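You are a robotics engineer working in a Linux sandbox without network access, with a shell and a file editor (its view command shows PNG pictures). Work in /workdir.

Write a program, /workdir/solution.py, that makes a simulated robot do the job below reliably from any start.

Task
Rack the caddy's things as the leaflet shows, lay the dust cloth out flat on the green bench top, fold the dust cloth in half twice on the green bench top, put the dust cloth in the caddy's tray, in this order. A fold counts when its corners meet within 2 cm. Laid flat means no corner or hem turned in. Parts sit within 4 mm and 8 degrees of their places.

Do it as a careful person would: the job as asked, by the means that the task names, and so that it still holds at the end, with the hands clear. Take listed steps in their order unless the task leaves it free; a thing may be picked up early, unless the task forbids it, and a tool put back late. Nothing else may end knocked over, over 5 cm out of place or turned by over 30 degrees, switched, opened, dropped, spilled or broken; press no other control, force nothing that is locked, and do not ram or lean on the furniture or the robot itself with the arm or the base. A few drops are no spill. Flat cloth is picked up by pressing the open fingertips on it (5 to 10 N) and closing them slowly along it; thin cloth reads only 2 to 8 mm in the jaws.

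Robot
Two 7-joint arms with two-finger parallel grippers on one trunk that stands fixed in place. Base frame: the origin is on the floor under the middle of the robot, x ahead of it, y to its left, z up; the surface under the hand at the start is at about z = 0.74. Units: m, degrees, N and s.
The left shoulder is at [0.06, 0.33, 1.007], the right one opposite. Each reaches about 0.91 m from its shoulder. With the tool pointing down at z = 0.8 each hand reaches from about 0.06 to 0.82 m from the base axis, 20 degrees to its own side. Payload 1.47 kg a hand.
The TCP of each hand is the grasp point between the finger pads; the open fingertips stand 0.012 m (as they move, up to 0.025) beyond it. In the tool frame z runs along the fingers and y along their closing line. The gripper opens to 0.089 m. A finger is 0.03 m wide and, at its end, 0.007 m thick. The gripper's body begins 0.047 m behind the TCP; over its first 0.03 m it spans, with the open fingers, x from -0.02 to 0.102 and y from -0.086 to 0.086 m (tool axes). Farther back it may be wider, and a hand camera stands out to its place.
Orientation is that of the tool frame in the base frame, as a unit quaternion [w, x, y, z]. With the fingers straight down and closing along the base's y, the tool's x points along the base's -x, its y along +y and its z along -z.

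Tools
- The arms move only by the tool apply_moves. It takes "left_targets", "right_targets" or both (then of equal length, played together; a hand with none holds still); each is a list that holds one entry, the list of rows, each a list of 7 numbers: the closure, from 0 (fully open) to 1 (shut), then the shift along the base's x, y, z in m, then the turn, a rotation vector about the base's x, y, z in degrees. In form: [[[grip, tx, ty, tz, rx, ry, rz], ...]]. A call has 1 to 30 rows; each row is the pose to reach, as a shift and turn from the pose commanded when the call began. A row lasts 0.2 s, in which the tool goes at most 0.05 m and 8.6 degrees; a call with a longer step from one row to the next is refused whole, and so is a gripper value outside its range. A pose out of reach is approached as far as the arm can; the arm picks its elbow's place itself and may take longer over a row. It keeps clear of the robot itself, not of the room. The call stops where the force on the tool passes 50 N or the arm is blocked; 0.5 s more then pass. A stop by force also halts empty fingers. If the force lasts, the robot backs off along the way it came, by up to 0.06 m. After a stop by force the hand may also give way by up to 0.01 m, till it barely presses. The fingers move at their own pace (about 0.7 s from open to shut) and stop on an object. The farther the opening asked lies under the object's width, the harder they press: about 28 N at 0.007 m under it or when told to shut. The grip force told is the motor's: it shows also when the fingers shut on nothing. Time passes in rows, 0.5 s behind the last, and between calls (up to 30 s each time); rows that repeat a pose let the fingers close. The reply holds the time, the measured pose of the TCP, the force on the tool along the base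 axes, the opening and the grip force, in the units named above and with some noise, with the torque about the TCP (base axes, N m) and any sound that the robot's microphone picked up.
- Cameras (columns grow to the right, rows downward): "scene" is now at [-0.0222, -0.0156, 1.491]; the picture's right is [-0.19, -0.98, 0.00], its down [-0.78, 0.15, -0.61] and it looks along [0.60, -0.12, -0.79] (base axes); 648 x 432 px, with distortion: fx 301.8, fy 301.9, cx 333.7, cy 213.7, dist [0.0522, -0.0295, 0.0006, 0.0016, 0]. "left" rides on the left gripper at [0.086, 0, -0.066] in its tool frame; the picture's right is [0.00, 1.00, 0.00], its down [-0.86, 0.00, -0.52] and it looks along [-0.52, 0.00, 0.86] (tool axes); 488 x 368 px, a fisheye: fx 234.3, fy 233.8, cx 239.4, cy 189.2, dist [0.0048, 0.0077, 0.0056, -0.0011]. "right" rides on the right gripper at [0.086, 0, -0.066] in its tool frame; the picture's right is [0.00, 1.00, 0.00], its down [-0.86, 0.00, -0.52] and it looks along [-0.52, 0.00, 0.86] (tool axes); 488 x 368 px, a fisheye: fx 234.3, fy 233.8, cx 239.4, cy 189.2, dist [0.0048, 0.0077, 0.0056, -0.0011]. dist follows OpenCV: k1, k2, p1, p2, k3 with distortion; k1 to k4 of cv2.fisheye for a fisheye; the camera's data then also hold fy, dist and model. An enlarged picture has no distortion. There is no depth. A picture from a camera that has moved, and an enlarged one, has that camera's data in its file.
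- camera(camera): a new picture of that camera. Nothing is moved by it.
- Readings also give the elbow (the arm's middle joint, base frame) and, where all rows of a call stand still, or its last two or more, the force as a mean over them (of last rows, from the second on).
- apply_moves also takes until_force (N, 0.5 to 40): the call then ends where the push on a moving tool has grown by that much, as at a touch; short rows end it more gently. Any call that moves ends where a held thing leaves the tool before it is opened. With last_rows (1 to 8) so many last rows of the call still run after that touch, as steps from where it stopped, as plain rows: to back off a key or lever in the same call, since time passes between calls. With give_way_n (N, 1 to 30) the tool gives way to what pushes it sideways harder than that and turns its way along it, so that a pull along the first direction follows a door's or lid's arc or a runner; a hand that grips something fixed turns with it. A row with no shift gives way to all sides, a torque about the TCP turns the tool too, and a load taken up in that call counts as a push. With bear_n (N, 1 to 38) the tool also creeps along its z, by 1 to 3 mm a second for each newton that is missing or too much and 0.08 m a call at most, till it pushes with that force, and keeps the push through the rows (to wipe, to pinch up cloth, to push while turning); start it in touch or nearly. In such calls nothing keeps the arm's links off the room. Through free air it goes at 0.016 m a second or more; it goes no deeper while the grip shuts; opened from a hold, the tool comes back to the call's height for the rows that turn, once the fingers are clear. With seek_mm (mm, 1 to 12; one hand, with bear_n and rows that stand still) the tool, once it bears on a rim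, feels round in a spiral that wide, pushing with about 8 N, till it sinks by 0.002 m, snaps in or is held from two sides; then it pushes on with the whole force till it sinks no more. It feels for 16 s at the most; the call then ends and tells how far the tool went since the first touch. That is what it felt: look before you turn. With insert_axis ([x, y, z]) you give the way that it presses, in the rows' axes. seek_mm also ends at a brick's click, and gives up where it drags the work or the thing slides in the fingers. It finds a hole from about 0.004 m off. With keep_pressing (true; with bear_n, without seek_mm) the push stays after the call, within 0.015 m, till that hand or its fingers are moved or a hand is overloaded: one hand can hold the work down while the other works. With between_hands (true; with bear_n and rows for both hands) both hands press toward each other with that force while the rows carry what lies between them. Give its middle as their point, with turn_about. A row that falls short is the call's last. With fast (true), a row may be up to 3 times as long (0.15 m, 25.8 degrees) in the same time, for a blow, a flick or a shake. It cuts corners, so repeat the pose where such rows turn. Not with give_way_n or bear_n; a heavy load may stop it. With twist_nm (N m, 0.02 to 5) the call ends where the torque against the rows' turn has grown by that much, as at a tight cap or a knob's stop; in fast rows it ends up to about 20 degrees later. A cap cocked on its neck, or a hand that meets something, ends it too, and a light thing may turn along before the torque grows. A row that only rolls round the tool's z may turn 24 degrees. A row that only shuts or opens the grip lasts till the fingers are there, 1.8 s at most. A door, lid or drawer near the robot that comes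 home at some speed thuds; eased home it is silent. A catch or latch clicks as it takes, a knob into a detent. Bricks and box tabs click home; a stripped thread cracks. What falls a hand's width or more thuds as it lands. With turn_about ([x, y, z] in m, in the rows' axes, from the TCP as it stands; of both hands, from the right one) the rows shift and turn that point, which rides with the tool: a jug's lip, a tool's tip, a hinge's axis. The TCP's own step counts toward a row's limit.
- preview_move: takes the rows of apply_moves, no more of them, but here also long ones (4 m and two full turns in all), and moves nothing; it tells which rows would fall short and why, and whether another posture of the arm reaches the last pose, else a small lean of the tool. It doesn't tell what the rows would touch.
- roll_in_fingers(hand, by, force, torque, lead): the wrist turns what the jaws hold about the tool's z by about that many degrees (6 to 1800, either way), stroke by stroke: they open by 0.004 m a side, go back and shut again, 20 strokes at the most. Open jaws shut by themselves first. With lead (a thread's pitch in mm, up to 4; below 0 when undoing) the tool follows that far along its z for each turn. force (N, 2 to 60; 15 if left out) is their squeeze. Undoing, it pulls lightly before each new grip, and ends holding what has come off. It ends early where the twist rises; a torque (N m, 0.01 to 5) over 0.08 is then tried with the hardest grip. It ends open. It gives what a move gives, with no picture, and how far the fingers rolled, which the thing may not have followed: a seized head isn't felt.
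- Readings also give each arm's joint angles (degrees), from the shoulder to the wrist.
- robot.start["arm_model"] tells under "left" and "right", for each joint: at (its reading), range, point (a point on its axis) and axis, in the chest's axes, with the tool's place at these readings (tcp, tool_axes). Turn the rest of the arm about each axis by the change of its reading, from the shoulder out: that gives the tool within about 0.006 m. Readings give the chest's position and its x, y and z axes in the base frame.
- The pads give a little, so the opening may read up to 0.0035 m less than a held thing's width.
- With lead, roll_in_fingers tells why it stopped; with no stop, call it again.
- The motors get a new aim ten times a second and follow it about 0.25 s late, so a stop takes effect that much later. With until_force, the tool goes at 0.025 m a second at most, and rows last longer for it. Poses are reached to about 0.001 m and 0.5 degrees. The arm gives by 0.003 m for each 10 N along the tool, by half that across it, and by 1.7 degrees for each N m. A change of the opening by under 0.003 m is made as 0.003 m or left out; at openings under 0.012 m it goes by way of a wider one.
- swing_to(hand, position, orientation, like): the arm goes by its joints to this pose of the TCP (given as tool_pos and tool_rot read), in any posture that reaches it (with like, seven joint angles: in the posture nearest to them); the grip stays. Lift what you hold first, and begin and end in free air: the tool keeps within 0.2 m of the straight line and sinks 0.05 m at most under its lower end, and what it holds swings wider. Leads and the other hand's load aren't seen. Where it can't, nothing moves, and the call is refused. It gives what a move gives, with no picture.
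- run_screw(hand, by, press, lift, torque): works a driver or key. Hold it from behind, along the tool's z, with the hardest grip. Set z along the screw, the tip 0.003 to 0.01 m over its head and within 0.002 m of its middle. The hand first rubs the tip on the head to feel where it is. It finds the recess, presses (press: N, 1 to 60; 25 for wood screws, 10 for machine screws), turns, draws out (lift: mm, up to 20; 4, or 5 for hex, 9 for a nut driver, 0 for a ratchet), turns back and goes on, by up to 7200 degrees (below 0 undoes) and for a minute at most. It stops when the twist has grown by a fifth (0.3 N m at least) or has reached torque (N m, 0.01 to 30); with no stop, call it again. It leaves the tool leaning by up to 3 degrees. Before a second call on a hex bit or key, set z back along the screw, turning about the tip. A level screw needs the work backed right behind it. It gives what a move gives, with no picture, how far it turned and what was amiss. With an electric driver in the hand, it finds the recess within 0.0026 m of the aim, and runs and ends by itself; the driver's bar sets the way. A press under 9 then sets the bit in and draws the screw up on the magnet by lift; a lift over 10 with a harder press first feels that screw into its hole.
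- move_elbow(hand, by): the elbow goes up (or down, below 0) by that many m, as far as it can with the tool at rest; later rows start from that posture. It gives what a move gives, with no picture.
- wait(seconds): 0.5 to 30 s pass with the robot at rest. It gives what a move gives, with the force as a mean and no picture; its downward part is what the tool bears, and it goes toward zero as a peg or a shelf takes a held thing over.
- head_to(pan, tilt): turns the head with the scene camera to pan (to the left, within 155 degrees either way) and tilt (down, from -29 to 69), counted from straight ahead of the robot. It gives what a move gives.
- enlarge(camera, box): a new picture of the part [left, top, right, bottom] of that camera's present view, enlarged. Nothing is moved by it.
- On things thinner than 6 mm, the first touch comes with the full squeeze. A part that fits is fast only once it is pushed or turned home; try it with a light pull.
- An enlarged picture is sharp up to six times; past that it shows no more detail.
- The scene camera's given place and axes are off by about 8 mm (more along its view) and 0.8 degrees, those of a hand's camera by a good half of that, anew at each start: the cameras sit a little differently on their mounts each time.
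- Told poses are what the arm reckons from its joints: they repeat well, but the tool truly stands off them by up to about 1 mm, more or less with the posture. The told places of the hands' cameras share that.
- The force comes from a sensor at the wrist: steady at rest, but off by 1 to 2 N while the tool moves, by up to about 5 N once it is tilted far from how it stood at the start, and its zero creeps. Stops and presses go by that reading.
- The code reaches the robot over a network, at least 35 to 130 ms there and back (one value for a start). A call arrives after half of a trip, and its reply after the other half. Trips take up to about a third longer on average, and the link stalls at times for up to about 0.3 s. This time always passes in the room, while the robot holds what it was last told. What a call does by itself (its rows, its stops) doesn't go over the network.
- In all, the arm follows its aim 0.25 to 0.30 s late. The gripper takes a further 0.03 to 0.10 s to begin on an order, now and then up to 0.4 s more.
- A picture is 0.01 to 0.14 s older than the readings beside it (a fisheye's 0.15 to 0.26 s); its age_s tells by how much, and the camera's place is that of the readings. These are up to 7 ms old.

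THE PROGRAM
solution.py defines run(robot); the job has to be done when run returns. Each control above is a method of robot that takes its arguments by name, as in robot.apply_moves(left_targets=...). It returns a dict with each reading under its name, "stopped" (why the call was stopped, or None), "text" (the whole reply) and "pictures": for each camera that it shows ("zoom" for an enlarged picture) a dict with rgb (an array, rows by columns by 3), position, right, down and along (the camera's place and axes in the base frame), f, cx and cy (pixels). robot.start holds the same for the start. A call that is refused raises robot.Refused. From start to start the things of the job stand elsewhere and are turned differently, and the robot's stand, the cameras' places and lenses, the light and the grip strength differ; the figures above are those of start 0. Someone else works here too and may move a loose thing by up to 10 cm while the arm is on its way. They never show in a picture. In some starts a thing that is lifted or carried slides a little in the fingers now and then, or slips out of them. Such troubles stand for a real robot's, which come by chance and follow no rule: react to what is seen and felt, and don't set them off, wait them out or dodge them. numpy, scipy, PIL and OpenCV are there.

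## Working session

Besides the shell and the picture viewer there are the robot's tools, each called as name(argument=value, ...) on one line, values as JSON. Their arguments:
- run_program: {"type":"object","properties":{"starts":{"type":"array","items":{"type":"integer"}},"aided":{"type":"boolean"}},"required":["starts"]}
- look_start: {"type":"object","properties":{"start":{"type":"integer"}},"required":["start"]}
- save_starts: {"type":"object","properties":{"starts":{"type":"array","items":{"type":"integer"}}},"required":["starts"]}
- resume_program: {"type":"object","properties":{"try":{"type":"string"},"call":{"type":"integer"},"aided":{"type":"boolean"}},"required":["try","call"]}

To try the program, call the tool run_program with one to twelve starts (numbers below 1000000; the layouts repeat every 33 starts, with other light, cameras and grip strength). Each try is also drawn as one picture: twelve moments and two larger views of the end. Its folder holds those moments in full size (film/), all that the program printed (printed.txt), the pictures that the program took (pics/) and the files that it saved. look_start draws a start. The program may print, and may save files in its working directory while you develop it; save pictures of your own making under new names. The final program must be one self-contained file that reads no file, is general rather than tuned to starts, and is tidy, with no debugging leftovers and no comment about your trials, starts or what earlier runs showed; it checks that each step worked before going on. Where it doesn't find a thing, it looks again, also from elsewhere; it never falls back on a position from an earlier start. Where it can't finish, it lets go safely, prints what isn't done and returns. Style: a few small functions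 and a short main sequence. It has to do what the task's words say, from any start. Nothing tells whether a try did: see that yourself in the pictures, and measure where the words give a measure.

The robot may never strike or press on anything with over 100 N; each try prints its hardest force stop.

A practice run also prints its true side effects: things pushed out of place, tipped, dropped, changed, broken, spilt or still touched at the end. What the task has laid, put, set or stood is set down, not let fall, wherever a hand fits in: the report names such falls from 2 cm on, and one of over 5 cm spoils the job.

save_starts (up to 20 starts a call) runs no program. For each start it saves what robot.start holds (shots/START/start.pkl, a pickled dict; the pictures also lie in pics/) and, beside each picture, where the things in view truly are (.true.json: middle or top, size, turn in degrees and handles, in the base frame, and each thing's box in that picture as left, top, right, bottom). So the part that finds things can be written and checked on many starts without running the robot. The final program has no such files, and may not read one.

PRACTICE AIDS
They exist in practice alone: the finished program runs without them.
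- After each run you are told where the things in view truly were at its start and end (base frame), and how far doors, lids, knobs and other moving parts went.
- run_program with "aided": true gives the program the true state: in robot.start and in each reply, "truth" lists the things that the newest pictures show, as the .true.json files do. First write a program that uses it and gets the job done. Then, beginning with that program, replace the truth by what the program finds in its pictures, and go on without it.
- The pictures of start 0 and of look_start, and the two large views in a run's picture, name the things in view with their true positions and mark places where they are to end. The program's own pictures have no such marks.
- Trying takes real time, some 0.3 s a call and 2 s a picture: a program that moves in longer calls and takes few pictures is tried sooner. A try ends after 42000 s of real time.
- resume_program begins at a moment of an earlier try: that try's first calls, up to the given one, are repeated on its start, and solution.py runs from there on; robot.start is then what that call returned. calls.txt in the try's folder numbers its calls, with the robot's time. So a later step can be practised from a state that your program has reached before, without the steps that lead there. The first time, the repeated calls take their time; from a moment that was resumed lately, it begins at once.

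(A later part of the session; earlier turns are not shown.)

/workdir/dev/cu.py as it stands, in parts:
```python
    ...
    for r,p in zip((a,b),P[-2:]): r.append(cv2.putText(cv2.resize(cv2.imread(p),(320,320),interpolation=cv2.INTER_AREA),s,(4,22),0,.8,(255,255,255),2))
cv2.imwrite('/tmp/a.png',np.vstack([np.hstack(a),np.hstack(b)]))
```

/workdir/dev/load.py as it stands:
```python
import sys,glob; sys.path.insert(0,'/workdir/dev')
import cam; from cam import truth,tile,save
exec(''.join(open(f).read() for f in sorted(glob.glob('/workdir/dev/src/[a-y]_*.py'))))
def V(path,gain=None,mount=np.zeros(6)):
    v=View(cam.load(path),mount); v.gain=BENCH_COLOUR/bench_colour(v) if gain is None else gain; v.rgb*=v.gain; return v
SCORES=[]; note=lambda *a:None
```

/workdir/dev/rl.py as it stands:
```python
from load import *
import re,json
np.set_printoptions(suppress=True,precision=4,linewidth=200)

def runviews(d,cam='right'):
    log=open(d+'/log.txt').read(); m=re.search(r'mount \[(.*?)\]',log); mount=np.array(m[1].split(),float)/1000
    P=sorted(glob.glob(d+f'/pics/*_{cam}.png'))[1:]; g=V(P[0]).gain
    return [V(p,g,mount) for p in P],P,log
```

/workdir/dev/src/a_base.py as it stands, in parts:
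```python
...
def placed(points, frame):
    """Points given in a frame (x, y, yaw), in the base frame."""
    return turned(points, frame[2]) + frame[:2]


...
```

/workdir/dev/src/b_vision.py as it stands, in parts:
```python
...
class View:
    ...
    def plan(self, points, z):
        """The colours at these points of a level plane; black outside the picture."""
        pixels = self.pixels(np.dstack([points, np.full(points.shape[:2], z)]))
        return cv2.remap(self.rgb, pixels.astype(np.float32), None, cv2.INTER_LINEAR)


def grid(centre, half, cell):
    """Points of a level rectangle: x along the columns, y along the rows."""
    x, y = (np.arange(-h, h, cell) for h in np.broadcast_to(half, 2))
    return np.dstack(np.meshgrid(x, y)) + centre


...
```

run_program(starts=[60,71,73,1,2,3,4,6,9,10,12,16], aided=true)

```text
start 60: the program ran to its end; ended at 233 s after 126 calls; force stops 0; side effects: none; picture: runs/031_start60/film.png
truly, at the start (base frame, m): blue tester pot middle [0.552, -0.232, 0.774], turned -120.0 degrees; green tester pot middle [0.679, -0.304, 0.774], turned -120.0 degrees; red tester pot middle [0.607, -0.431, 0.774], turned -120.0 degrees; roller sleeve middle [0.543, -0.395, 0.796], turned 150.0 degrees; roller sleeve middle [0.48, -0.359, 0.796], turned 150.0 degrees; yellow edging tape middle [0.614, -0.351, 0.758], turned 150.0 degrees; purple edging tape middle [0.544, -0.311, 0.758], turned 150.0 degrees; sanding sponge middle [0.615, -0.268, 0.783], turned 60.0 degrees; dust cloth middle [0.653, 0.314, 0.757], its own corners [[0.779, 0.406, 0.745], [0.569, 0.428, 0.745], [0.516, 0.231, 0.755], [0.742, 0.2, 0.745]], 43% lying open; green bench top top [0.671, -0.02, 0.74], turned -90.0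 degrees; caddy's tray top [0.579, -0.331, 0.746], turned 150.0 degrees; paint caddy middle [0.551, -0.381, 0.775], turned 150.0 degrees
truly, at the end (base frame, m): blue tester pot middle [0.552, -0.232, 0.774], turned -120.0 degrees; green tester pot middle [0.679, -0.304, 0.774], turned -120.0 degrees; red tester pot middle [0.607, -0.431, 0.774], turned -120.0 degrees; roller sleeve middle [0.4, -0.464, 0.816], turned 151.0 degrees; roller sleeve middle [0.54, -0.361, 0.762], turned 150.0 degrees; yellow edging tape middle [0.509, -0.526, 0.778], turned 116.0 degrees; purple edging tape middle [0.51, -0.526, 0.802], turned 141.0 degrees; sanding sponge middle [0.453, -0.493, 0.783], turned 151.0 degrees; dust cloth middle [0.653, 0.314, 0.757], its own corners [[0.779, 0.406, 0.745], [0.569, 0.428, 0.745], [0.516, 0.231, 0.755], [0.742, 0.2, 0.745]], 43% lying open; green bench top top [0.671, -0.02, 0.74], turned -90.0 degrees; caddy's tray top [0.579, -0.331, 0.746], turned 150.0 degrees

start 71: the program ran to its end; ended at 271 s after 147 calls; force stops 0; side effects: none; picture: runs/031_start71/film.png
truly, at the start (base frame, m): blue tester pot middle [0.785, -0.399, 0.774], turned 158.0 degrees; green tester pot middle [0.731, -0.535, 0.774], turned 158.0 degrees; red tester pot middle [0.595, -0.481, 0.774], turned 158.0 degrees; roller sleeve middle [0.622, -0.413, 0.796], turned 68.0 degrees; roller sleeve middle [0.649, -0.345, 0.796], turned 68.0 degrees; yellow edging tape middle [0.675, -0.477, 0.758], turned 68.0 degrees; purple edging tape middle [0.705, -0.403, 0.758], turned 68.0 degrees; sanding sponge middle [0.758, -0.467, 0.783], turned -22.0 degrees; dust cloth middle [0.604, 0.391, 0.757], its own corners [[0.715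, 0.502, 0.745], [0.504, 0.492, 0.745], [0.481, 0.29, 0.755], [0.708, 0.293, 0.745]], 42% lying open; green bench top top [0.671, 0.03, 0.74], turned -90.0 degrees; leaflet middle [0.799, 0.004, 0.873], turned -86.0 degrees
truly, at the end (base frame, m): blue tester pot middle [0.745, -0.396, 0.774], turned 161.0 degrees; green tester pot middle [0.701, -0.533, 0.774], turned 161.0 degrees; red tester pot middle [0.564, -0.485, 0.774], turned 160.0 degrees; roller sleeve middle [0.534, -0.165, 0.756], turned 66.0 degrees; roller sleeve middle [0.515, -0.349, 0.782], turned 136.0 degrees; yellow edging tape middle [0.448, -0.399, 0.778], turned 121.0 degrees; purple edging tape middle [0.448, -0.399, 0.802], turned 89.0 degrees; sanding sponge middle [0.471, -0.337, 0.783], turned 68.0 degrees; dust cloth middle [0.604, 0.391, 0.757], its own corners [[0.715, 0.502, 0.745], [0.504, 0.492, 0.745], [0.481, 0.29, 0.755], [0.708, 0.293, 0.745]], 42% lying open; green bench top top [0.671, 0.03, 0.74], turned -90.0 degrees; caddy's tray top [0.651, -0.439, 0.746], turned 69.0 degrees

start 73: the program ran to its end; ended at 269 s after 146 calls; force stops 0; side effects: none; picture: runs/031_start73/film.png
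truly, at the start (base frame, m): blue tester pot middle [0.424, -0.289, 0.774], turned -80.0 degrees; green tester pot middle [0.568, -0.265, 0.774], turned -80.0 degrees; red tester pot middle [0.592, -0.409, 0.774], turned -80.0 degrees; roller sleeve middle [0.52, -0.421, 0.796], turned -170.0 degrees; roller sleeve middle [0.448, -0.433, 0.796], turned -170.0 degrees; yellow edging tape middle [0.547, -0.342, 0.758], turned -170.0 degrees; purple edging tape middle [0.468, -0.355, 0.758], turned -170.0 degrees; sanding sponge middle [0.496, -0.277, 0.783], turned 100.0 degrees; dust cloth middle [0.6, 0.289, 0.757], its own corners [[0.718, 0.391, 0.745], [0.507, 0.397, 0.745], [0.469, 0.197, 0.755], [0.697, 0.183, 0.745]], 42% lying open; green bench top top [0.671, -0.02, 0.74], turned -90.0 degrees; caddy's tray top [0.508, -0.349, 0.746], turned -170.0 degrees; cloth tray middle [0.6, 0.287, 0.748], turned -93.0 degrees; leaflet middle [0.808, -0.07, 0.873], turned -95.0 degrees; paint caddy middle [0.517, -0.405, 0.775], turned -170.0 degrees
truly, at the end (base frame, m): blue tester pot middle [0.389, -0.188, 0.774], turned -58.0 degrees; green tester pot middle [0.513, -0.111, 0.774], turned -58.0 degrees; red tester pot middle [0.588, -0.234, 0.774], turned -58.0 degrees; roller sleeve middle [0.527, -0.274, 0.796], turned -148.0 degrees; roller sleeve middle [0.465, -0.312, 0.796], turned -148.0 degrees; yellow edging tape middle [0.626, -0.299, 0.775], turned -148.0 degrees; purple edging tape middle [0.455, -0.233, 0.758], turned -148.0 degrees; sanding sponge middle [0.451, -0.149, 0.783], turned 122.0 degrees; dust cloth middle [0.6, 0.289, 0.757], its own corners [[0.718, 0.391, 0.745], [0.507, 0.397, 0.745], [0.469, 0.197, 0.755], [0.697, 0.183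, 0.745]], 42% lying open; green bench top top [0.671, -0.02, 0.74], turned -90.0 degrees; caddy's tray top [0.489, -0.211, 0.746], turned -148.0 degrees

start 1: the program ran to its end; ended at 79 s after 41 calls; force stops 0; side effects: none; picture: runs/031_start1/film.png
truly, at the start (base frame, m): blue tester pot middle [0.573, -0.278, 0.774], turned -121.0 degrees; green tester pot middle [0.699, -0.352, 0.774], turned -121.0 degrees; red tester pot middle [0.625, -0.478, 0.774], turned -121.0 degrees; roller sleeve middle [0.562, -0.441, 0.796], turned 149.0 degrees; roller sleeve middle [0.499, -0.403, 0.796], turned 149.0 degrees; yellow edging tape middle [0.634, -0.398, 0.758], turned 149.0 degrees; purple edging tape middle [0.565, -0.357, 0.758], turned 149.0 degrees; sanding sponge middle [0.636, -0.315, 0.783], turned 59.0 degrees; dust cloth middle [0.593, 0.341, 0.757], its own corners [[0.716, 0.437, 0.745], [0.506, 0.453, 0.745], [0.458, 0.255, 0.755], [0.684, 0.23, 0.745]], 42% lying open; green bench top top [0.721, 0.03, 0.74], turned -90.0 degrees; caddy's tray top [0.599, -0.378, 0.746], turned 149.0 degrees; cloth tray middle [0.593, 0.339, 0.748], turned -96.0 degrees; paint caddy middle [0.57, -0.427, 0.775], turned 149.0 degrees
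truly, at the end (base frame, m): blue tester pot middle [0.573, -0.278, 0.774], turned -121.0 degrees; green tester pot middle [0.699, -0.352, 0.774], turned -121.0 degrees; red tester pot middle [0.625, -0.478, 0.774], turned -121.0 degrees; roller sleeve middle [0.562, -0.441, 0.796], turned 149.0 degrees; roller sleeve middle [0.499, -0.403, 0.796], turned 149.0 degrees; yellow edging tape middle [0.586, -0.541, 0.775], turned 160.0 degrees; purple edging tape middle [0.565, -0.357, 0.758], turned 149.0 degrees; sanding sponge middle [0.636, -0.315, 0.783], turned 59.0 degrees; dust cloth middle [0.593, 0.341, 0.757], its own corners [[0.716, 0.437, 0.745], [0.506, 0.453, 0.745], [0.458, 0.255, 0.755], [0.684, 0.23, 0.745]], 42% lying open; green bench top top [0.721, 0.03, 0.74], turned -90.0 degrees; caddy's tray top [0.599, -0.378, 0.746], turned 149.0 degrees

start 2: the program ran to its end; ended at 358 s after 188 calls; force stops 0; side effects: none; picture: runs/031_start2/film.png
truly, at the start (base frame, m): blue tester pot middle [0.77, -0.356, 0.774], turned 174.0 degrees; green tester pot middle [0.755, -0.501, 0.774], turned 174.0 degrees; red tester pot middle [0.61, -0.487, 0.774], turned 174.0 degrees; roller sleeve middle [0.617, -0.414, 0.796], turned 84.0 degrees; roller sleeve middle [0.625, -0.342, 0.796], turned 84.0 degrees; yellow edging tape middle [0.686, -0.461, 0.758], turned 84.0 degrees; purple edging tape middle [0.694, -0.382, 0.758], turned 84.0 degrees; sanding sponge middle [0.763, -0.429, 0.783], turned -6.0 degrees; dust cloth middle [0.575, 0.127, 0.757], its own corners [[0.709, 0.208, 0.745], [0.502, 0.249, 0.745], [0.431, 0.059, 0.755], [0.652, 0.006, 0.745]], 43% lying open; green bench top top [0.721, -0.12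, 0.74], turned -90.0 degrees; caddy's tray top [0.69, -0.421, 0.746], turned 84.0 degrees; cloth tray middle [0.575, 0.125, 0.748], turned -103.0 degrees
truly, at the end (base frame, m): blue tester pot middle [0.504, -0.486, 0.778], turned -138.0 degrees; green tester pot middle [0.514, -0.416, 0.774], turned -33.0 degrees; red tester pot middle [0.518, -0.344, 0.774], turned -29.0 degrees; roller sleeve middle [0.464, -0.32, 0.816], turned 87.0 degrees; roller sleeve middle [0.449, -0.5, 0.816], turned 90.0 degrees; yellow edging tape middle [0.453, -0.447, 0.778], turned 55.0 degrees; purple edging tape middle [0.453, -0.444, 0.802], turned 69.0 degrees; sanding sponge middle [0.459, -0.381, 0.783], turned 85.0 degrees; dust cloth middle [0.575, 0.127, 0.757], its own corners [[0.709, 0.208, 0.745], [0.502, 0.249, 0.745], [0.431, 0.059, 0.755], [0.652, 0.006, 0.745]], 43% lying open; green bench top top [0.721, -0.12, 0.74], turned -90.0 degrees; caddy's tray top [0.66, -0.426, 0.746], turned 85.0 degrees

start 3: the program ran to its end; ended at 749 s after 347 calls; force stops 0; side effects: none; picture: runs/031_start3/film.png
truly, at the start (base frame, m): blue tester pot middle [0.771, -0.338, 0.774], turned 156.0 degrees; green tester pot middle [0.711, -0.471, 0.774], turned 156.0 degrees; red tester pot middle [0.578, -0.412, 0.774], turned 156.0 degrees; roller sleeve middle [0.608, -0.345, 0.796], turned 66.0 degrees; roller sleeve middle [0.637, -0.279, 0.796], turned 66.0 degrees; yellow edging tape middle [0.658, -0.412, 0.758], turned 66.0 degrees; purple edging tape middle [0.691, -0.338, 0.758], turned 66.0 degrees; sanding sponge middle [0.741, -0.404, 0.783], turned -24.0 degrees; dust cloth middle [0.586, 0.356, 0.757], its own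 corners [[0.717, 0.442, 0.745], [0.509, 0.475, 0.745], [0.445, 0.281, 0.755], [0.668, 0.238, 0.745]], 43% lying open; green bench top top [0.721, 0.08, 0.74], turned -90.0 degrees; caddy's tray top [0.674, -0.375, 0.746], turned 66.0 degrees; cloth tray middle [0.586, 0.354, 0.748], turned -100.0 degrees
truly, at the end (base frame, m): blue tester pot middle [0.746, -0.338, 0.774], turned 159.0 degrees; green tester pot middle [0.694, -0.473, 0.774], turned 158.0 degrees; red tester pot middle [0.559, -0.419, 0.774], turned 158.0 degrees; roller sleeve middle [0.514, -0.384, 0.791], turned 79.0 degrees; roller sleeve middle [0.497, -0.217, 0.816], turned 61.0 degrees; yellow edging tape middle [0.448, -0.333, 0.778], turned 125.0 degrees; purple edging tape middle [0.448, -0.332, 0.802], turned 83.0 degrees; sanding sponge middle [0.475, -0.273, 0.783], turned -112.0 degrees; dust cloth middle [0.586, 0.356, 0.757], its own corners [[0.717, 0.442, 0.745], [0.509, 0.475, 0.745], [0.445, 0.281, 0.755], [0.668, 0.238, 0.745]], 43% lying open; green bench top top [0.721, 0.08, 0.74], turned -90.0 degrees; caddy's tray top [0.651, -0.378, 0.746], turned 68.0 degrees

start 4: the program ran to its end; ended at 121 s after 61 calls; force stops 0; side effects: none; picture: runs/031_start4/film.png
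truly, at the start (base frame, m): blue tester pot middle [0.593, -0.114, 0.774], turned -105.0 degrees; green tester pot middle [0.734, -0.152, 0.774], turned -105.0 degrees; red tester pot middle [0.695, -0.293, 0.774], turned -105.0 degrees; roller sleeve middle [0.625, -0.274, 0.796], turned 165.0 degrees; roller sleeve middle [0.554, -0.255, 0.796], turned 165.0 degrees; yellow edging tape middle [0.683, -0.214, 0.758], turned 165.0 degrees; purple edging tape middle [0.605, -0.193, 0.758], turned 165.0 degrees; sanding sponge middle [0.663, -0.133, 0.783], turned 75.0 degrees; dust cloth middle [0.607, 0.275, 0.757], its own corners [[0.651, 0.425, 0.745], [0.471, 0.315, 0.745], [0.547, 0.126, 0.755], [0.746, 0.238, 0.745]], 43% lying open; green bench top top [0.721, -0.02, 0.74], turned -90.0 degrees; caddy's tray top [0.644, -0.204, 0.746], turned 165.0 degrees; cloth tray middle [0.608, 0.273, 0.748], turned -60.0 degrees; paint caddy middle [0.629, -0.259, 0.775], turned 165.0 degrees
truly, at the end (base frame, m): blue tester pot middle [0.593, -0.114, 0.774], turned -105.0 degrees; green tester pot middle [0.734, -0.152, 0.774], turned -105.0 degrees; red tester pot middle [0.696, -0.293, 0.774], turned -105.0 degrees; roller sleeve middle [0.621, -0.272, 0.796], turned 156.0 degrees; roller sleeve middle [0.554, -0.255, 0.796], turned 165.0 degrees; yellow edging tape middle [0.625, -0.41, 0.778], turned 139.0 degrees; purple edging tape middle [0.649, -0.303, 0.773], turned 165.0 degrees; sanding sponge middle [0.663, -0.133, 0.783], turned 75.0 degrees; dust cloth middle [0.607, 0.275, 0.757], its own corners [[0.651, 0.425, 0.745], [0.471, 0.315, 0.745], [0.547, 0.126, 0.755], [0.746, 0.238, 0.745]], 43% lying open; green bench top top [0.721, -0.02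, 0.74], turned -90.0 degrees; caddy's tray top [0.644, -0.204, 0.746], turned 165.0 degrees

start 6: the program ran to its end; ended at 223 s after 116 calls; force stops 0; side effects: none; picture: runs/031_start6/film.png
truly, at the start (base frame, m): blue tester pot middle [0.44, -0.435, 0.774], turned -36.0 degrees; green tester pot middle [0.525, -0.317, 0.774], turned -36.0 degrees; red tester pot middle [0.644, -0.402, 0.774], turned -36.0 degrees; roller sleeve middle [0.601, -0.461, 0.796], turned -126.0 degrees; roller sleeve middle [0.559, -0.52, 0.796], turned -126.0 degrees; yellow edging tape middle [0.565, -0.386, 0.758], turned -126.0 degrees; purple edging tape middle [0.518, -0.451, 0.758], turned -126.0 degrees; sanding sponge middle [0.483, -0.376, 0.783], turned 144.0 degrees; dust cloth middle [0.55, 0.362, 0.757], its own corners [[0.678, 0.452, 0.745], [0.469, 0.479, 0.745], [0.412, 0.283, 0.755], [0.636, 0.247, 0.745]], 43% lying open; green bench top top [0.671, -0.02, 0.74], turned -90.0 degrees; caddy's tray top [0.542, -0.419, 0.746], turned -126.0 degrees; paint caddy middle [0.588, -0.452, 0.775], turned -126.0 degrees; leaflet middle [0.83, -0.012, 0.873], turned -91.0 degrees; cloth tray middle [0.55, 0.36, 0.748], turned -98.0 degrees
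truly, at the end (base frame, m): blue tester pot middle [0.416, -0.436, 0.774], turned -34.0 degrees; green tester pot middle [0.496, -0.313, 0.774], turned -34.0 degrees; red tester pot middle [0.618, -0.396, 0.774], turned -34.0 degrees; roller sleeve middle [0.578, -0.457, 0.796], turned -123.0 degrees; roller sleeve middle [0.538, -0.518, 0.796], turned -123.0 degrees; yellow edging tape middle [0.706, -0.501, 0.778], turned -173.0 degrees; purple edging tape middle [0.705, -0.499, 0.802], turned -164.0 degrees; sanding sponge middle [0.691, -0.41, 0.784], turned 119.0 degrees; dust cloth middle [0.55, 0.362, 0.757], its own corners [[0.678, 0.452, 0.745], [0.469, 0.479, 0.745], [0.412, 0.283, 0.755], [0.636, 0.247, 0.745]], 43% lying open; green bench top top [0.671, -0.02, 0.74], turned -90.0 degrees; caddy's tray top [0.517, -0.415, 0.746], turned -124.0 degrees

start 9: the program ran to its end; ended at 287 s after 161 calls; force stops 0; side effects: none; picture: runs/031_start9/film.png
truly, at the start (base frame, m): blue tester pot middle [0.617, -0.566, 0.774], turned 76.0 degrees; green tester pot middle [0.475, -0.532, 0.774], turned 76.0 degrees; red tester pot middle [0.51, -0.39, 0.774], turned 76.0 degrees; roller sleeve middle [0.581, -0.407, 0.796], turned -14.0 degrees; roller sleeve middle [0.652, -0.424, 0.796], turned -14.0 degrees; yellow edging tape middle [0.525, -0.469, 0.758], turned -14.0 degrees; purple edging tape middle [0.603, -0.488, 0.758], turned -14.0 degrees; sanding sponge middle [0.546, -0.549, 0.783], turned -104.0 degrees; dust cloth middle [0.708, 0.27, 0.757], its own corners [[0.775, 0.411, 0.745], [0.58, 0.331, 0.745], [0.626, 0.133, 0.755], [0.84, 0.212, 0.745]], 43% lying open; green bench top top [0.721,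 -0.07, 0.74], turned -90.0 degrees; caddy's tray top [0.564, -0.478, 0.746], turned -14.0 degrees; paint caddy middle [0.577, -0.423, 0.775], turned -14.0 degrees
truly, at the end (base frame, m): blue tester pot middle [0.529, -0.317, 0.774], turned -13.0 degrees; green tester pot middle [0.599, -0.334, 0.774], turned -3.0 degrees; red tester pot middle [0.668, -0.353, 0.774], turned 55.0 degrees; roller sleeve middle [0.524, -0.259, 0.816], turned -12.0 degrees; roller sleeve middle [0.699, -0.302, 0.816], turned -11.0 degrees; yellow edging tape middle [0.578, -0.272, 0.778], turned 32.0 degrees; purple edging tape middle [0.576, -0.271, 0.802], turned 6.0 degrees; sanding sponge middle [0.642, -0.286, 0.783], turned -14.0 degrees; dust cloth middle [0.708, 0.27, 0.757], its own corners [[0.775, 0.411, 0.745], [0.58, 0.331, 0.745], [0.626, 0.133, 0.755], [0.84, 0.212, 0.745]], 43% lying open; green bench top top [0.721, -0.07, 0.74], turned -90.0 degrees; caddy's tray top [0.564, -0.478, 0.746], turned -14.0 degrees

start 10: the program ran to its end; ended at 449 s after 232 calls; force stops 1, the hardest at 50 N; side effects: none; picture: runs/031_start10/film.png
truly, at the start (base frame, m): blue tester pot middle [0.452, -0.516, 0.774], turned -1.0 degrees; green tester pot middle [0.454, -0.37, 0.774], turned -1.0 degrees; red tester pot middle [0.6, -0.372, 0.774], turned -1.0 degrees; roller sleeve middle [0.599, -0.445, 0.796], turned -91.0 degrees; roller sleeve middle [0.598, -0.518, 0.796], turned -91.0 degrees; yellow edging tape middle [0.527, -0.404, 0.758], turned -91.0 degrees; purple edging tape middle [0.526, -0.484, 0.758], turned -91.0 degrees; sanding sponge middle [0.453, -0.443, 0.783], turned 179.0 degrees; dust cloth middle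 [0.587, 0.28, 0.757], its own corners [[0.711, 0.376, 0.745], [0.501, 0.393, 0.745], [0.452, 0.195, 0.755], [0.678, 0.169, 0.745]], 42% lying open; green bench top top [0.721, -0.02, 0.74], turned -90.0 degrees; caddy's tray top [0.526, -0.444, 0.746], turned -91.0 degrees; paint caddy middle [0.583, -0.445, 0.775], turned -91.0 degrees; cloth tray middle [0.587, 0.278, 0.748], turned -96.0 degrees; leaflet middle [0.862, -0.042, 0.873], turned -93.0 degrees
truly, at the end (base frame, m): blue tester pot middle [0.298, -0.55, 0.774], turned 41.0 degrees; green tester pot middle [0.201, -0.439, 0.774], turned 41.0 degrees; red tester pot middle [0.31, -0.345, 0.774], turned 38.0 degrees; roller sleeve middle [0.361, -0.399, 0.796], turned -49.0 degrees; roller sleeve middle [0.409, -0.454, 0.796], turned -49.0 degrees; yellow edging tape middle [0.435, -0.287, 0.778], turned -1.0 degrees; purple edging tape middle [0.369, -0.296, 0.775], turned 29.0 degrees; sanding sponge middle [0.25, -0.494, 0.783], turned -140.0 degrees; dust cloth middle [0.587, 0.28, 0.757], its own corners [[0.711, 0.376, 0.745], [0.501, 0.393, 0.745], [0.452, 0.195, 0.755], [0.678, 0.169, 0.745]], 42% lying open; green bench top top [0.721, -0.02, 0.74], turned -90.0 degrees; caddy's tray top [0.305, -0.447, 0.746], turned -49.0 degrees

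start 12: the program ran to its end; ended at 412 s after 225 calls; force stops 0; side effects: none; picture: runs/031_start12/film.png
truly, at the start (base frame, m): blue tester pot middle [0.621, -0.763, 0.774], turned 63.0 degrees; green tester pot middle [0.491, -0.697, 0.774], turned 63.0 degrees; red tester pot middle [0.556, -0.567, 0.774], turned 63.0 degrees; roller sleeve middle [0.621, -0.599, 0.796], turned -27.0 degrees; roller sleeve middle [0.687, -0.632, 0.796], turned -27.0 degrees; yellow edging tape middle [0.553, -0.647, 0.758], turned -27.0 degrees; purple edging tape middle [0.625, -0.683, 0.758], turned -27.0 degrees; sanding sponge middle [0.556, -0.73, 0.783], turned -117.0 degrees; dust cloth middle [0.605, 0.166, 0.757], its own corners [[0.709, 0.282, 0.745], [0.499, 0.261, 0.745], [0.487, 0.057, 0.755], [0.714, 0.072, 0.745]], 42% lying open; green bench top top [0.721, -0.12, 0.74], turned -90.0 degrees; caddy's tray top [0.589, -0.665, 0.746], turned -27.0 degrees; paint caddy middle [0.614, -0.614, 0.775], turned -27.0 degrees
truly, at the end (base frame, m): blue tester pot middle [0.547, -0.5, 0.774], turned -28.0 degrees; green tester pot middle [0.611, -0.531, 0.774], turned -17.0 degrees; red tester pot middle [0.675, -0.561, 0.778], turned 33.0 degrees; roller sleeve middle [0.555, -0.442, 0.816], turned -20.0 degrees; roller sleeve middle [0.716, -0.522, 0.816], turned -28.0 degrees; yellow edging tape middle [0.603, -0.466, 0.778], turned 22.0 degrees; purple edging tape middle [0.603, -0.464, 0.802], turned -12.0 degrees; sanding sponge middle [0.664, -0.494, 0.783], turned -27.0 degrees; dust cloth middle [0.605, 0.166, 0.757], its own corners [[0.709, 0.282, 0.745], [0.499, 0.261, 0.745], [0.487, 0.057, 0.755], [0.714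, 0.072, 0.745]], 42% lying open; green bench top top [0.721, -0.12, 0.74], turned -90.0 degrees; caddy's tray top [0.545, -0.664, 0.746], turned -27.0 degrees

start 16: the program ran to its end; ended at 102 s after 51 calls; force stops 0; side effects: none; picture: runs/031_start16/film.png
truly, at the start (base frame, m): blue tester pot middle [0.531, -0.4, 0.774], turned -81.0 degrees; green tester pot middle [0.676, -0.377, 0.774], turned -81.0 degrees; red tester pot middle [0.699, -0.521, 0.774], turned -81.0 degrees; roller sleeve middle [0.627, -0.533, 0.796], turned -171.0 degrees; roller sleeve middle [0.554, -0.544, 0.796], turned -171.0 degrees; yellow edging tape middle [0.655, -0.454, 0.758], turned -171.0 degrees; purple edging tape middle [0.575, -0.467, 0.758], turned -171.0 degrees; sanding sponge middle [0.603, -0.389, 0.783], turned 99.0 degrees; dust cloth middle [0.597, 0.217, 0.757], its own corners [[0.739, 0.282, 0.745], [0.537, 0.345, 0.745], [0.446, 0.163, 0.755], [0.661, 0.088, 0.745]], 43% lying open; green bench top top [0.721, -0.12, 0.74], turned -90.0 degrees; caddy's tray top [0.615, -0.461, 0.746], turned -171.0 degrees; cloth tray middle [0.596, 0.214, 0.748], turned -109.0 degrees; paint caddy middle [0.624, -0.517, 0.775], turned -171.0 degrees
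truly, at the end (base frame, m): blue tester pot middle [0.459, -0.397, 0.774], turned -83.0 degrees; green tester pot middle [0.612, -0.381, 0.774], turned -83.0 degrees; red tester pot middle [0.631, -0.519, 0.774], turned -81.0 degrees; roller sleeve middle [0.558, -0.532, 0.796], turned -171.0 degrees; roller sleeve middle [0.483, -0.544, 0.796], turned -170.0 degrees; yellow edging tape middle [0.635, -0.594, 0.776], turned 165.0 degrees; purple edging tape middle [0.507, -0.466, 0.758], turned -171.0 degrees; sanding sponge middle [0.534, -0.389, 0.783], turned 99.0 degrees; dust cloth middle [0.597, 0.217, 0.757], its own corners [[0.739, 0.282, 0.745], [0.537, 0.345, 0.745], [0.446, 0.163, 0.755], [0.661, 0.088, 0.745]], 43% lying open; green bench top top [0.721, -0.12, 0.74], turned -90.0 degrees; caddy's tray top [0.543, -0.46, 0.746], turned -170.0 degrees
```

```bash
cd /workdir; cat > dev/dr.py <<'E'
import sys,glob,re
for d in sorted(glob.glob(f'/workdir/runs/{sys.argv[1]}_start*')):
    L=open(d+'/log.txt').read().split('\n'); out=[d.split('start')[1]+':']; prev=None; want=False
    for l in L:
        if l.startswith('DROP'): m=re.match(r'DROP (.*) (\d+) of (\d+) foot (\S+)',l); out.append(f'[{m[1][:3]} {int(m[2])/int(m[3]):.1f} h{m[4]}]'); want=True
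        elif 'cerr' in l:
            now=l.split('items ')[1].split()
            P=lambda s:tuple(map(int,re.search(r'\((.*),(.*)\)',s).groups()))
            if want and prev:
                out+=[n for n in now if min(abs(P(n)[0]-P(p)[0])+abs(P(n)[1]-P(p)[1])+50*(('T' in n)!=('T' in p)) for p in prev if p[:2]==n[:2] or 0)>6] if len(now)==len(prev) else ['?%d'%len(now)]
                want=False
            if len(now)==8: prev=now
        elif re.match('NOTE|PUT BACK|RACKED|Stopped',l): out.append('!'+l[:46].split('. Not')[0].split(' t=')[0].replace('Stopped, because ',''))
        elif l.startswith('take') and 'False' in l: out.append('x')
    print(*out[:45])
E
dev/py dr.py 031
```

```text
1: [yel 0.8 h74] ye(-73,146)T103z29 !the yellow tape was not found !NOTE set down
10: [pur 0.8 h74] pu(-53,144) !NOTE WRONG purple tape 0.0154 !NOTE made room x !NOTE WRONG purple tape 0.015 !NOTE made room x !NOTE WRONG purple tape 0.0064 !NOTE made room x !NOTE made room x !NOTE WRONG purple tape 0.007 !NOTE made room x !NOTE WRONG purple tape 0.006 !NOTE made room x !NOTE made room x !NOTE made room x !NOTE made room x !NOTE WRONG purple tape 0.0088 !NOTE made room x !NOTE WRONG purple tape 0.0113 !NOTE made room x !NOTE WRONG purple tape 0.0114 !NOTE made room x !NOTE WRONG purple tape 0.0109 !NOTE made room x !NOTE WRONG purple tape 0.0106 !NOTE made room x !NOTE WRONG purple tape 0.0077 !NOTE made room x !NOTE WRONG purple tape 0.0109
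12: [yel 1.0 h83] ye(-37,202) [pur 1.0 h118] pu(-38,128)T161z39 !NOTE WRONG purple tape 0.0176 !NOTE made room x !NOTE WRONG purple tape 0.0162 !NOTE made room x !NOTE made room x !NOTE made room x [spo 0.6 h55] sa(-51,26) [sle 0.4 h16] ro(77,92) [blu 0.2 h15] bl(49,-5) [red 0.9 h48] re(69,151)T54z32 !the red pot was not found. No !NOTE set down
16: [yel 0.8 h74] ye(-67,148)T52z30 !the yellow tape was not found !NOTE set down
2: [yel 0.1 h16] ye(-50,14) [spo 0.3 h16] sa(-36,5) [blu 0.9 h48] bl(-73,150)T54z32 [gre 0.1 h14] gr(-65,-70) !RACKED 354.0
3: [yel 0.2 h38] ye(-51,1) [spo 0.3 h37] sa(-33,32) [sle 0.3 h15] ro(82,85) [sle 0.5 h48] ro(-57,125)T64z45 !NOTE WRONG sleeve 0.0331 x !NOTE WRONG sleeve 0.033 x !NOTE WRONG sleeve 0.0334 x !NOTE WRONG sleeve 0.0328 x !NOTE WRONG sleeve 0.0327 x !NOTE WRONG sleeve 0.0326 x !NOTE WRONG sleeve 0.0323 x !NOTE WRONG sleeve 0.0322 x !NOTE WRONG sleeve 0.0322 x !NOTE WRONG sleeve 0.0326 x !NOTE WRONG sleeve 0.0565 x !NOTE WRONG sleeve 0.0331 x !NOTE WRONG sleeve 0.0322 x !NOTE WRONG sleeve 0.0323 x !NOTE WRONG sleeve 0.0325 x !NOTE WRONG sleeve 0.0324 x !NOTE WRONG sleeve 0.033 !not all things could be racke !NOTE set down
4: [pur 1.0 h89] pu(-45,132)T164z38 !NOTE WRONG purple tape 0.0147 !NOTE made room x !the purple tape was not found !NOTE set down
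6: [yel 0.5 h48] ye(-87,21) !NOTE made room x !NOTE made room x [pur 0.3 h45] pu(-29,29) [spo 0.5 h74] sa(-101,141)T94z38 !the sponge was not found !NOTE set down
60: [yel 0.4 h48] ye(-77,12) !NOTE made room x [pur 0.0 h16] [sle 0.2 h48] ro(19,45)T90z16 !the sleeve was not found !NOTE set down
71: [yel 0.5 h74] ye(-74,12) !NOTE made room x [sle 0.6 h48] ro(35,165)T90z36 !the sleeve was not found !NOTE set down
73: [yel 0.8 h74] ye(-49,152) !NOTE WRONG yellow tape 0.0132 !NOTE made room x !NOTE WRONG yellow tape 0.0097 !NOTE made room x !NOTE WRONG yellow tape 0.0088 !NOTE made room x !NOTE WRONG yellow tape 0.0095 !NOTE made room x !NOTE WRONG yellow tape 0.0098 !NOTE made room x !NOTE WRONG yellow tape 0.01 !NOTE made room x !NOTE WRONG yellow tape 0.0095 !NOTE made room x !NOTE WRONG yellow tape 0.0092 !NOTE made room x !NOTE WRONG yellow tape 0.0097 !NOTE made room x !NOTE made room x !NOTE made room x !NOTE made room x !NOTE made room x !NOTE made room x !NOTE made room x !NOTE WRONG sponge 0.0104 !the yellow tape was not found !NOTE set down
9: [pur 0.1 h15] pu(15,3) [red 0.6 h31] re(54,76) !RACKED 282.9
```

```bash
cd /workdir; ls dev/src; cat > dev/nat.py <<'E'
import sys,glob,re
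seen=set()
for d in sorted(glob.glob('/workdir/runs/02[0-9]_start*')+glob.glob('/workdir/runs/01[78]_start*')):
    try: L=open(d+'/log.txt').read().split('\n')
    except: continue
    prev=None; want=False; out=[]; name=''
    for l in L:
        if l.startswith('RACKED'): break
        if l.startswith('take'): name=l.split()[1]
        if l.startswith('LOST'): want=True
        elif 'items ' in l:
            now=re.findall(r'[a-z]{2}\(-?\d+, ?-?\d+\)\S*',l.split('items ')[1]); P=lambda s:tuple(map(int,re.search(r'\((.*),(.*)\)',s).groups()))
            if want and prev:
                out+=[name[:3]+':'+','.join(n for n in now if min([abs(P(n)[0]-P(p)[0])+abs(P(n)[1]-P(p)[1])+50*(('T' in n)!=('T' in p)) for p in prev if p[:2]==n[:2]]+[99])>6)]; want=False
            if len(now)==8: prev=now
    if out: print(d[14:],*out,'' if any(l.startswith('RACKED') for l in L) else '<-- not racked')
E
dev/py nat.py | cut -c1-170; grep -n "STOPPED" runs/031_start10/log.txt | grep -v "left the tool" | cut -c1-200; grep -A3 "DROP blue" runs/031_start2/log.txt | cut -c1-170; grep -A6 "DROP blue" runs/031_start2/log.txt | grep "^survey" | cut -c1-100
```

```text
a_base.py
b_vision.py
c_caddy.py
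d_rack.py
e_sight.py
f_cloth.py
g_job.py
017_start125 pur:pu(43,77)T180,ro(-43,95)T62,ro(84,76) <-- not racked
018_start125 yel:ye(-56,45)T90 <-- not racked
021_start0 gre:gr(-72,-65) 
021_start38 gre:gr(-11,64) 
021_start52 sle:ro(75,86) sle:ro(12,86) <-- not racked
021_start9 sle:ro(70,80) 
023_start28 red:re(-48,71) 
023_start47 spo:sa(-21,-21) blu:bl(15,57) 
023_start52 sle:ro(80,89) 
024_start14 pur:pu(-65,17) 
024_start29 sle: 
024_start44 gre:gr(-57,-37) red:re(-33,75) 
024_start59 blu:bl(-2,73) 
025_start14 yel: 
025_start59 gre:gr(-23,2) 
027_start111 blu:bl(-1,78) 
027_start66 red: 
027_start67 sle:ro(-6,162)T36,sa(30,205)T4 <-- not racked
027_start69 blu:bl(43,-17) 
028_start17 yel:ye(-46,4) spo:sa(-25,12) 
029_start60 yel:ye(-81,16) <-- not racked
029_start71 sle:ro(77,77) sle: sle: sle:ro(-10,83) red:re(28,76) 
029_start73 sle:ro(8,83) 
145:STOPPED stopped in row 9 (right hand): the force on the tool passed its limit at 50 N (the readings are from after the stop); th
DROP blue pot 24 of 27 foot 48
LOST t=239.4 r:[0.5084, -0.488, 0.8346] [-5.0, 0.0, 0.0] F[0.2, -0.4, -0.5] T[0.07, 0.04, 0.01] w0.0461 g0.1 
survey t 244.8 racked 6 loose 2 [ 0.6592 -0.428  85.3212]
  cerr [-0.8 -2. ] 0.3 items bl(-73,150)T54z32 gr(-72,-77) pu(-36,205) re(-74,68) ro(89,204) ro(-91,204) sa(28,204) ye(-39,204)
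survey t 244.8 racked 6 loose 2 [ 0.6592 -0.428  85.3212]
```

```bash
cd /workdir; cat > dev/l.py <<'E'
from rl import *
ims=[]
for s,k in ((1,-4),(16,-4),(4,-4),(73,2),(12,-4),(60,-4),(71,-4),(3,-2),(6,-4),(2,-1)):
    d=f'/workdir/runs/031_start{s}'; Vs,P,log=runviews(d); v=Vs[k] if k<0 else Vs[7]
    fr=[np.array(m.split(),float) for m in re.findall(r'^survey.*\[(.*?)\]',log,re.M)]; fr=fr[-1] if k<0 else fr[1]
    pts=placed(grid((0,.06),(.15,.2),.0008),fr); im=np.clip(v.plan(pts,.78),0,255).astype(np.uint8)[::-1,:,::-1].copy()
    ims.append(cv2.putText(im,str(s),(4,22),0,.8,(255,255,255),2))
cv2.imwrite('/tmp/a.png',np.vstack([np.hstack(ims[:5]),np.hstack(ims[5:])]))
E
dev/py l.py
```

```text
(no output)
```

View /tmp/a.png

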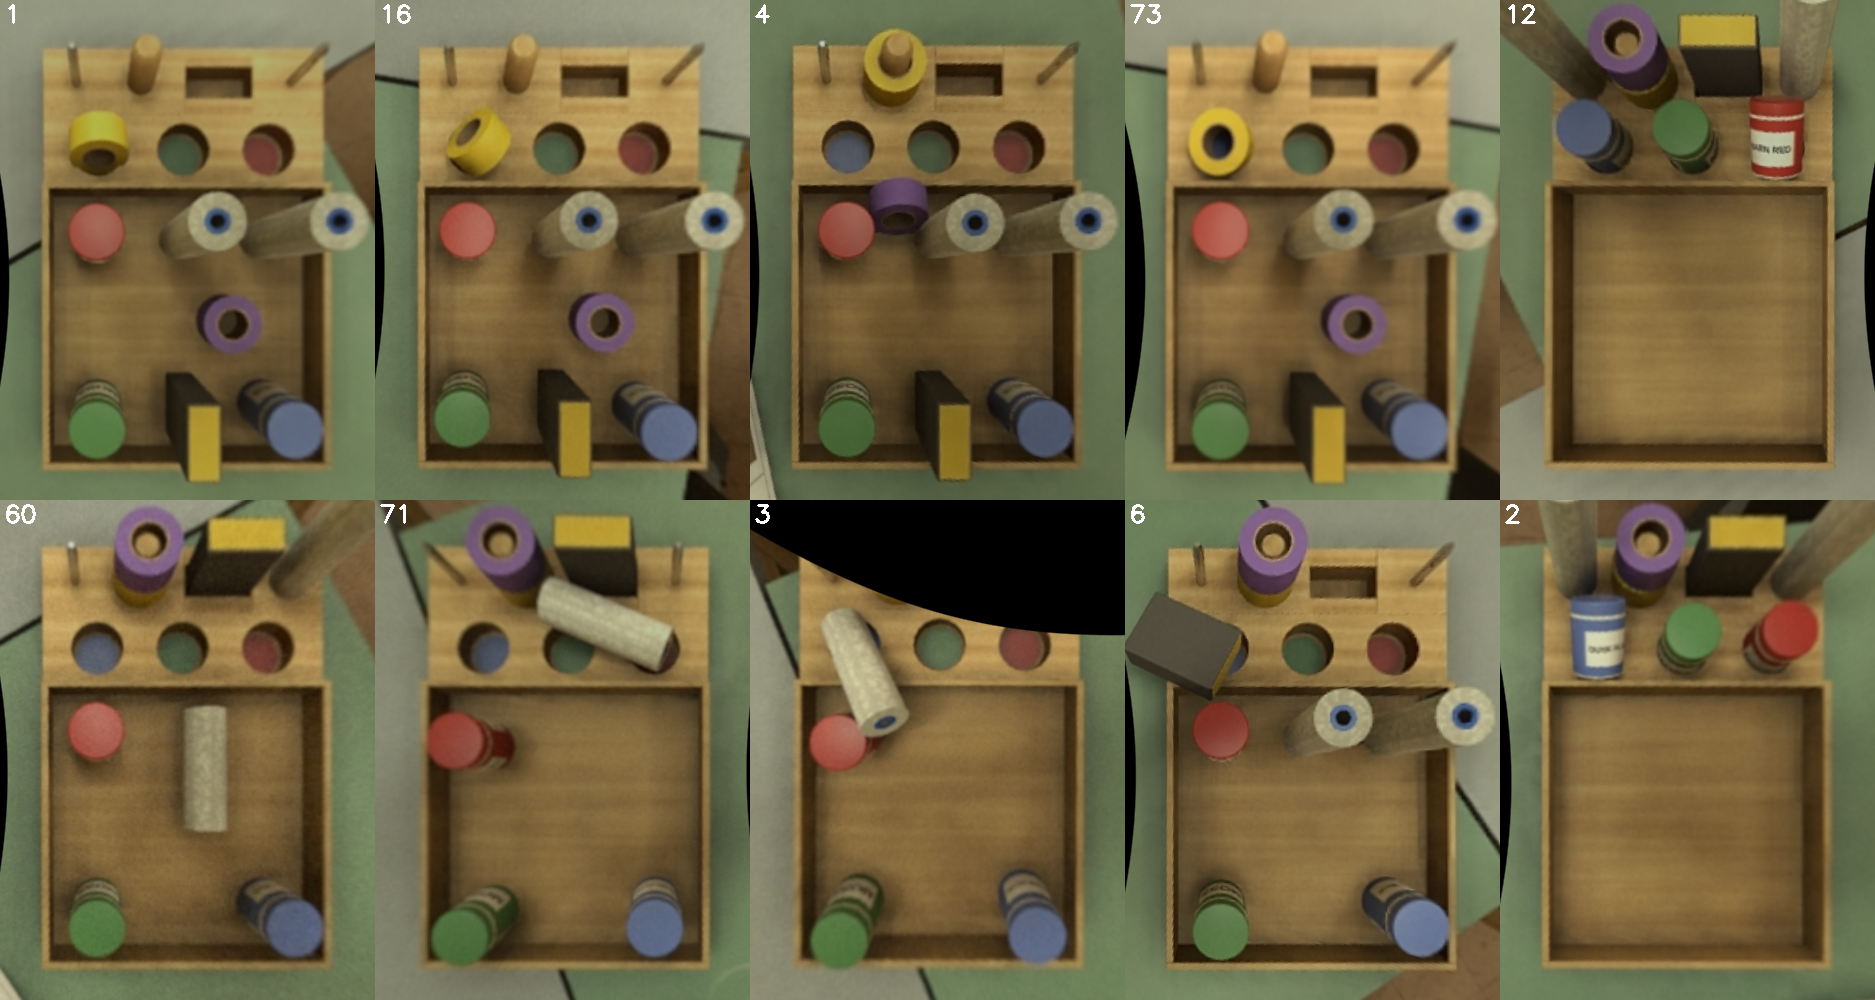

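```bash
cd /workdir; ls; ls dev dev/src; wc -l dev/src/*; cat dev/build.sh
```

```text
dev
pics
runs
shots
solution.py
start0
dev:
br.py
brief.py
build.sh
bundle.py
cam.py
cl0.py
cl1.py
cl2.py
cl3.py
cl4.py
cu.py
cz.py
debug.py
dr.py
ed.py
f_cloth_019.py
f_cloth_020.py
f_cloth_021.py
f_cloth_023.py
f_cloth_024.py
f_cloth_025.py
fake.py
kc.sh
kcheck.py
kin.py
l.py
lib0.py
load.py
logs.sh
lost.py
m_029.py
m_14.py
m_all.py
m_cloth.py
m_drop.py
m_kin.py
m_rack.py
m_sl.py
maps.py
multi.py
nat.py
old027
pc.py
pf.py
pk.py
plans.py
py
rl.py
sheet.py
show.py
src
st.py
st2.py
st3.py
st4.py
st5.py
st6.py
st7.py
st8.py
t1.py
t2.py
t3.py
x.sh
zi.py

dev/src:
a_base.py
b_vision.py
c_caddy.py
d_rack.py
e_sight.py
f_cloth.py
g_job.py
  218 dev/src/a_base.py
  138 dev/src/b_vision.py
  172 dev/src/c_caddy.py
  196 dev/src/d_rack.py
   68 dev/src/e_sight.py
  333 dev/src/f_cloth.py
   65 dev/src/g_job.py
 1190 total
#!/bin/bash
# usage: build.sh MAIN.py  (dev build)
cd /workdir; cat dev/src/[a-y]_*.py dev/debug.py "$@" > solution.py; python3 -c "import ast;ast.parse(open('solution.py').read())"
```

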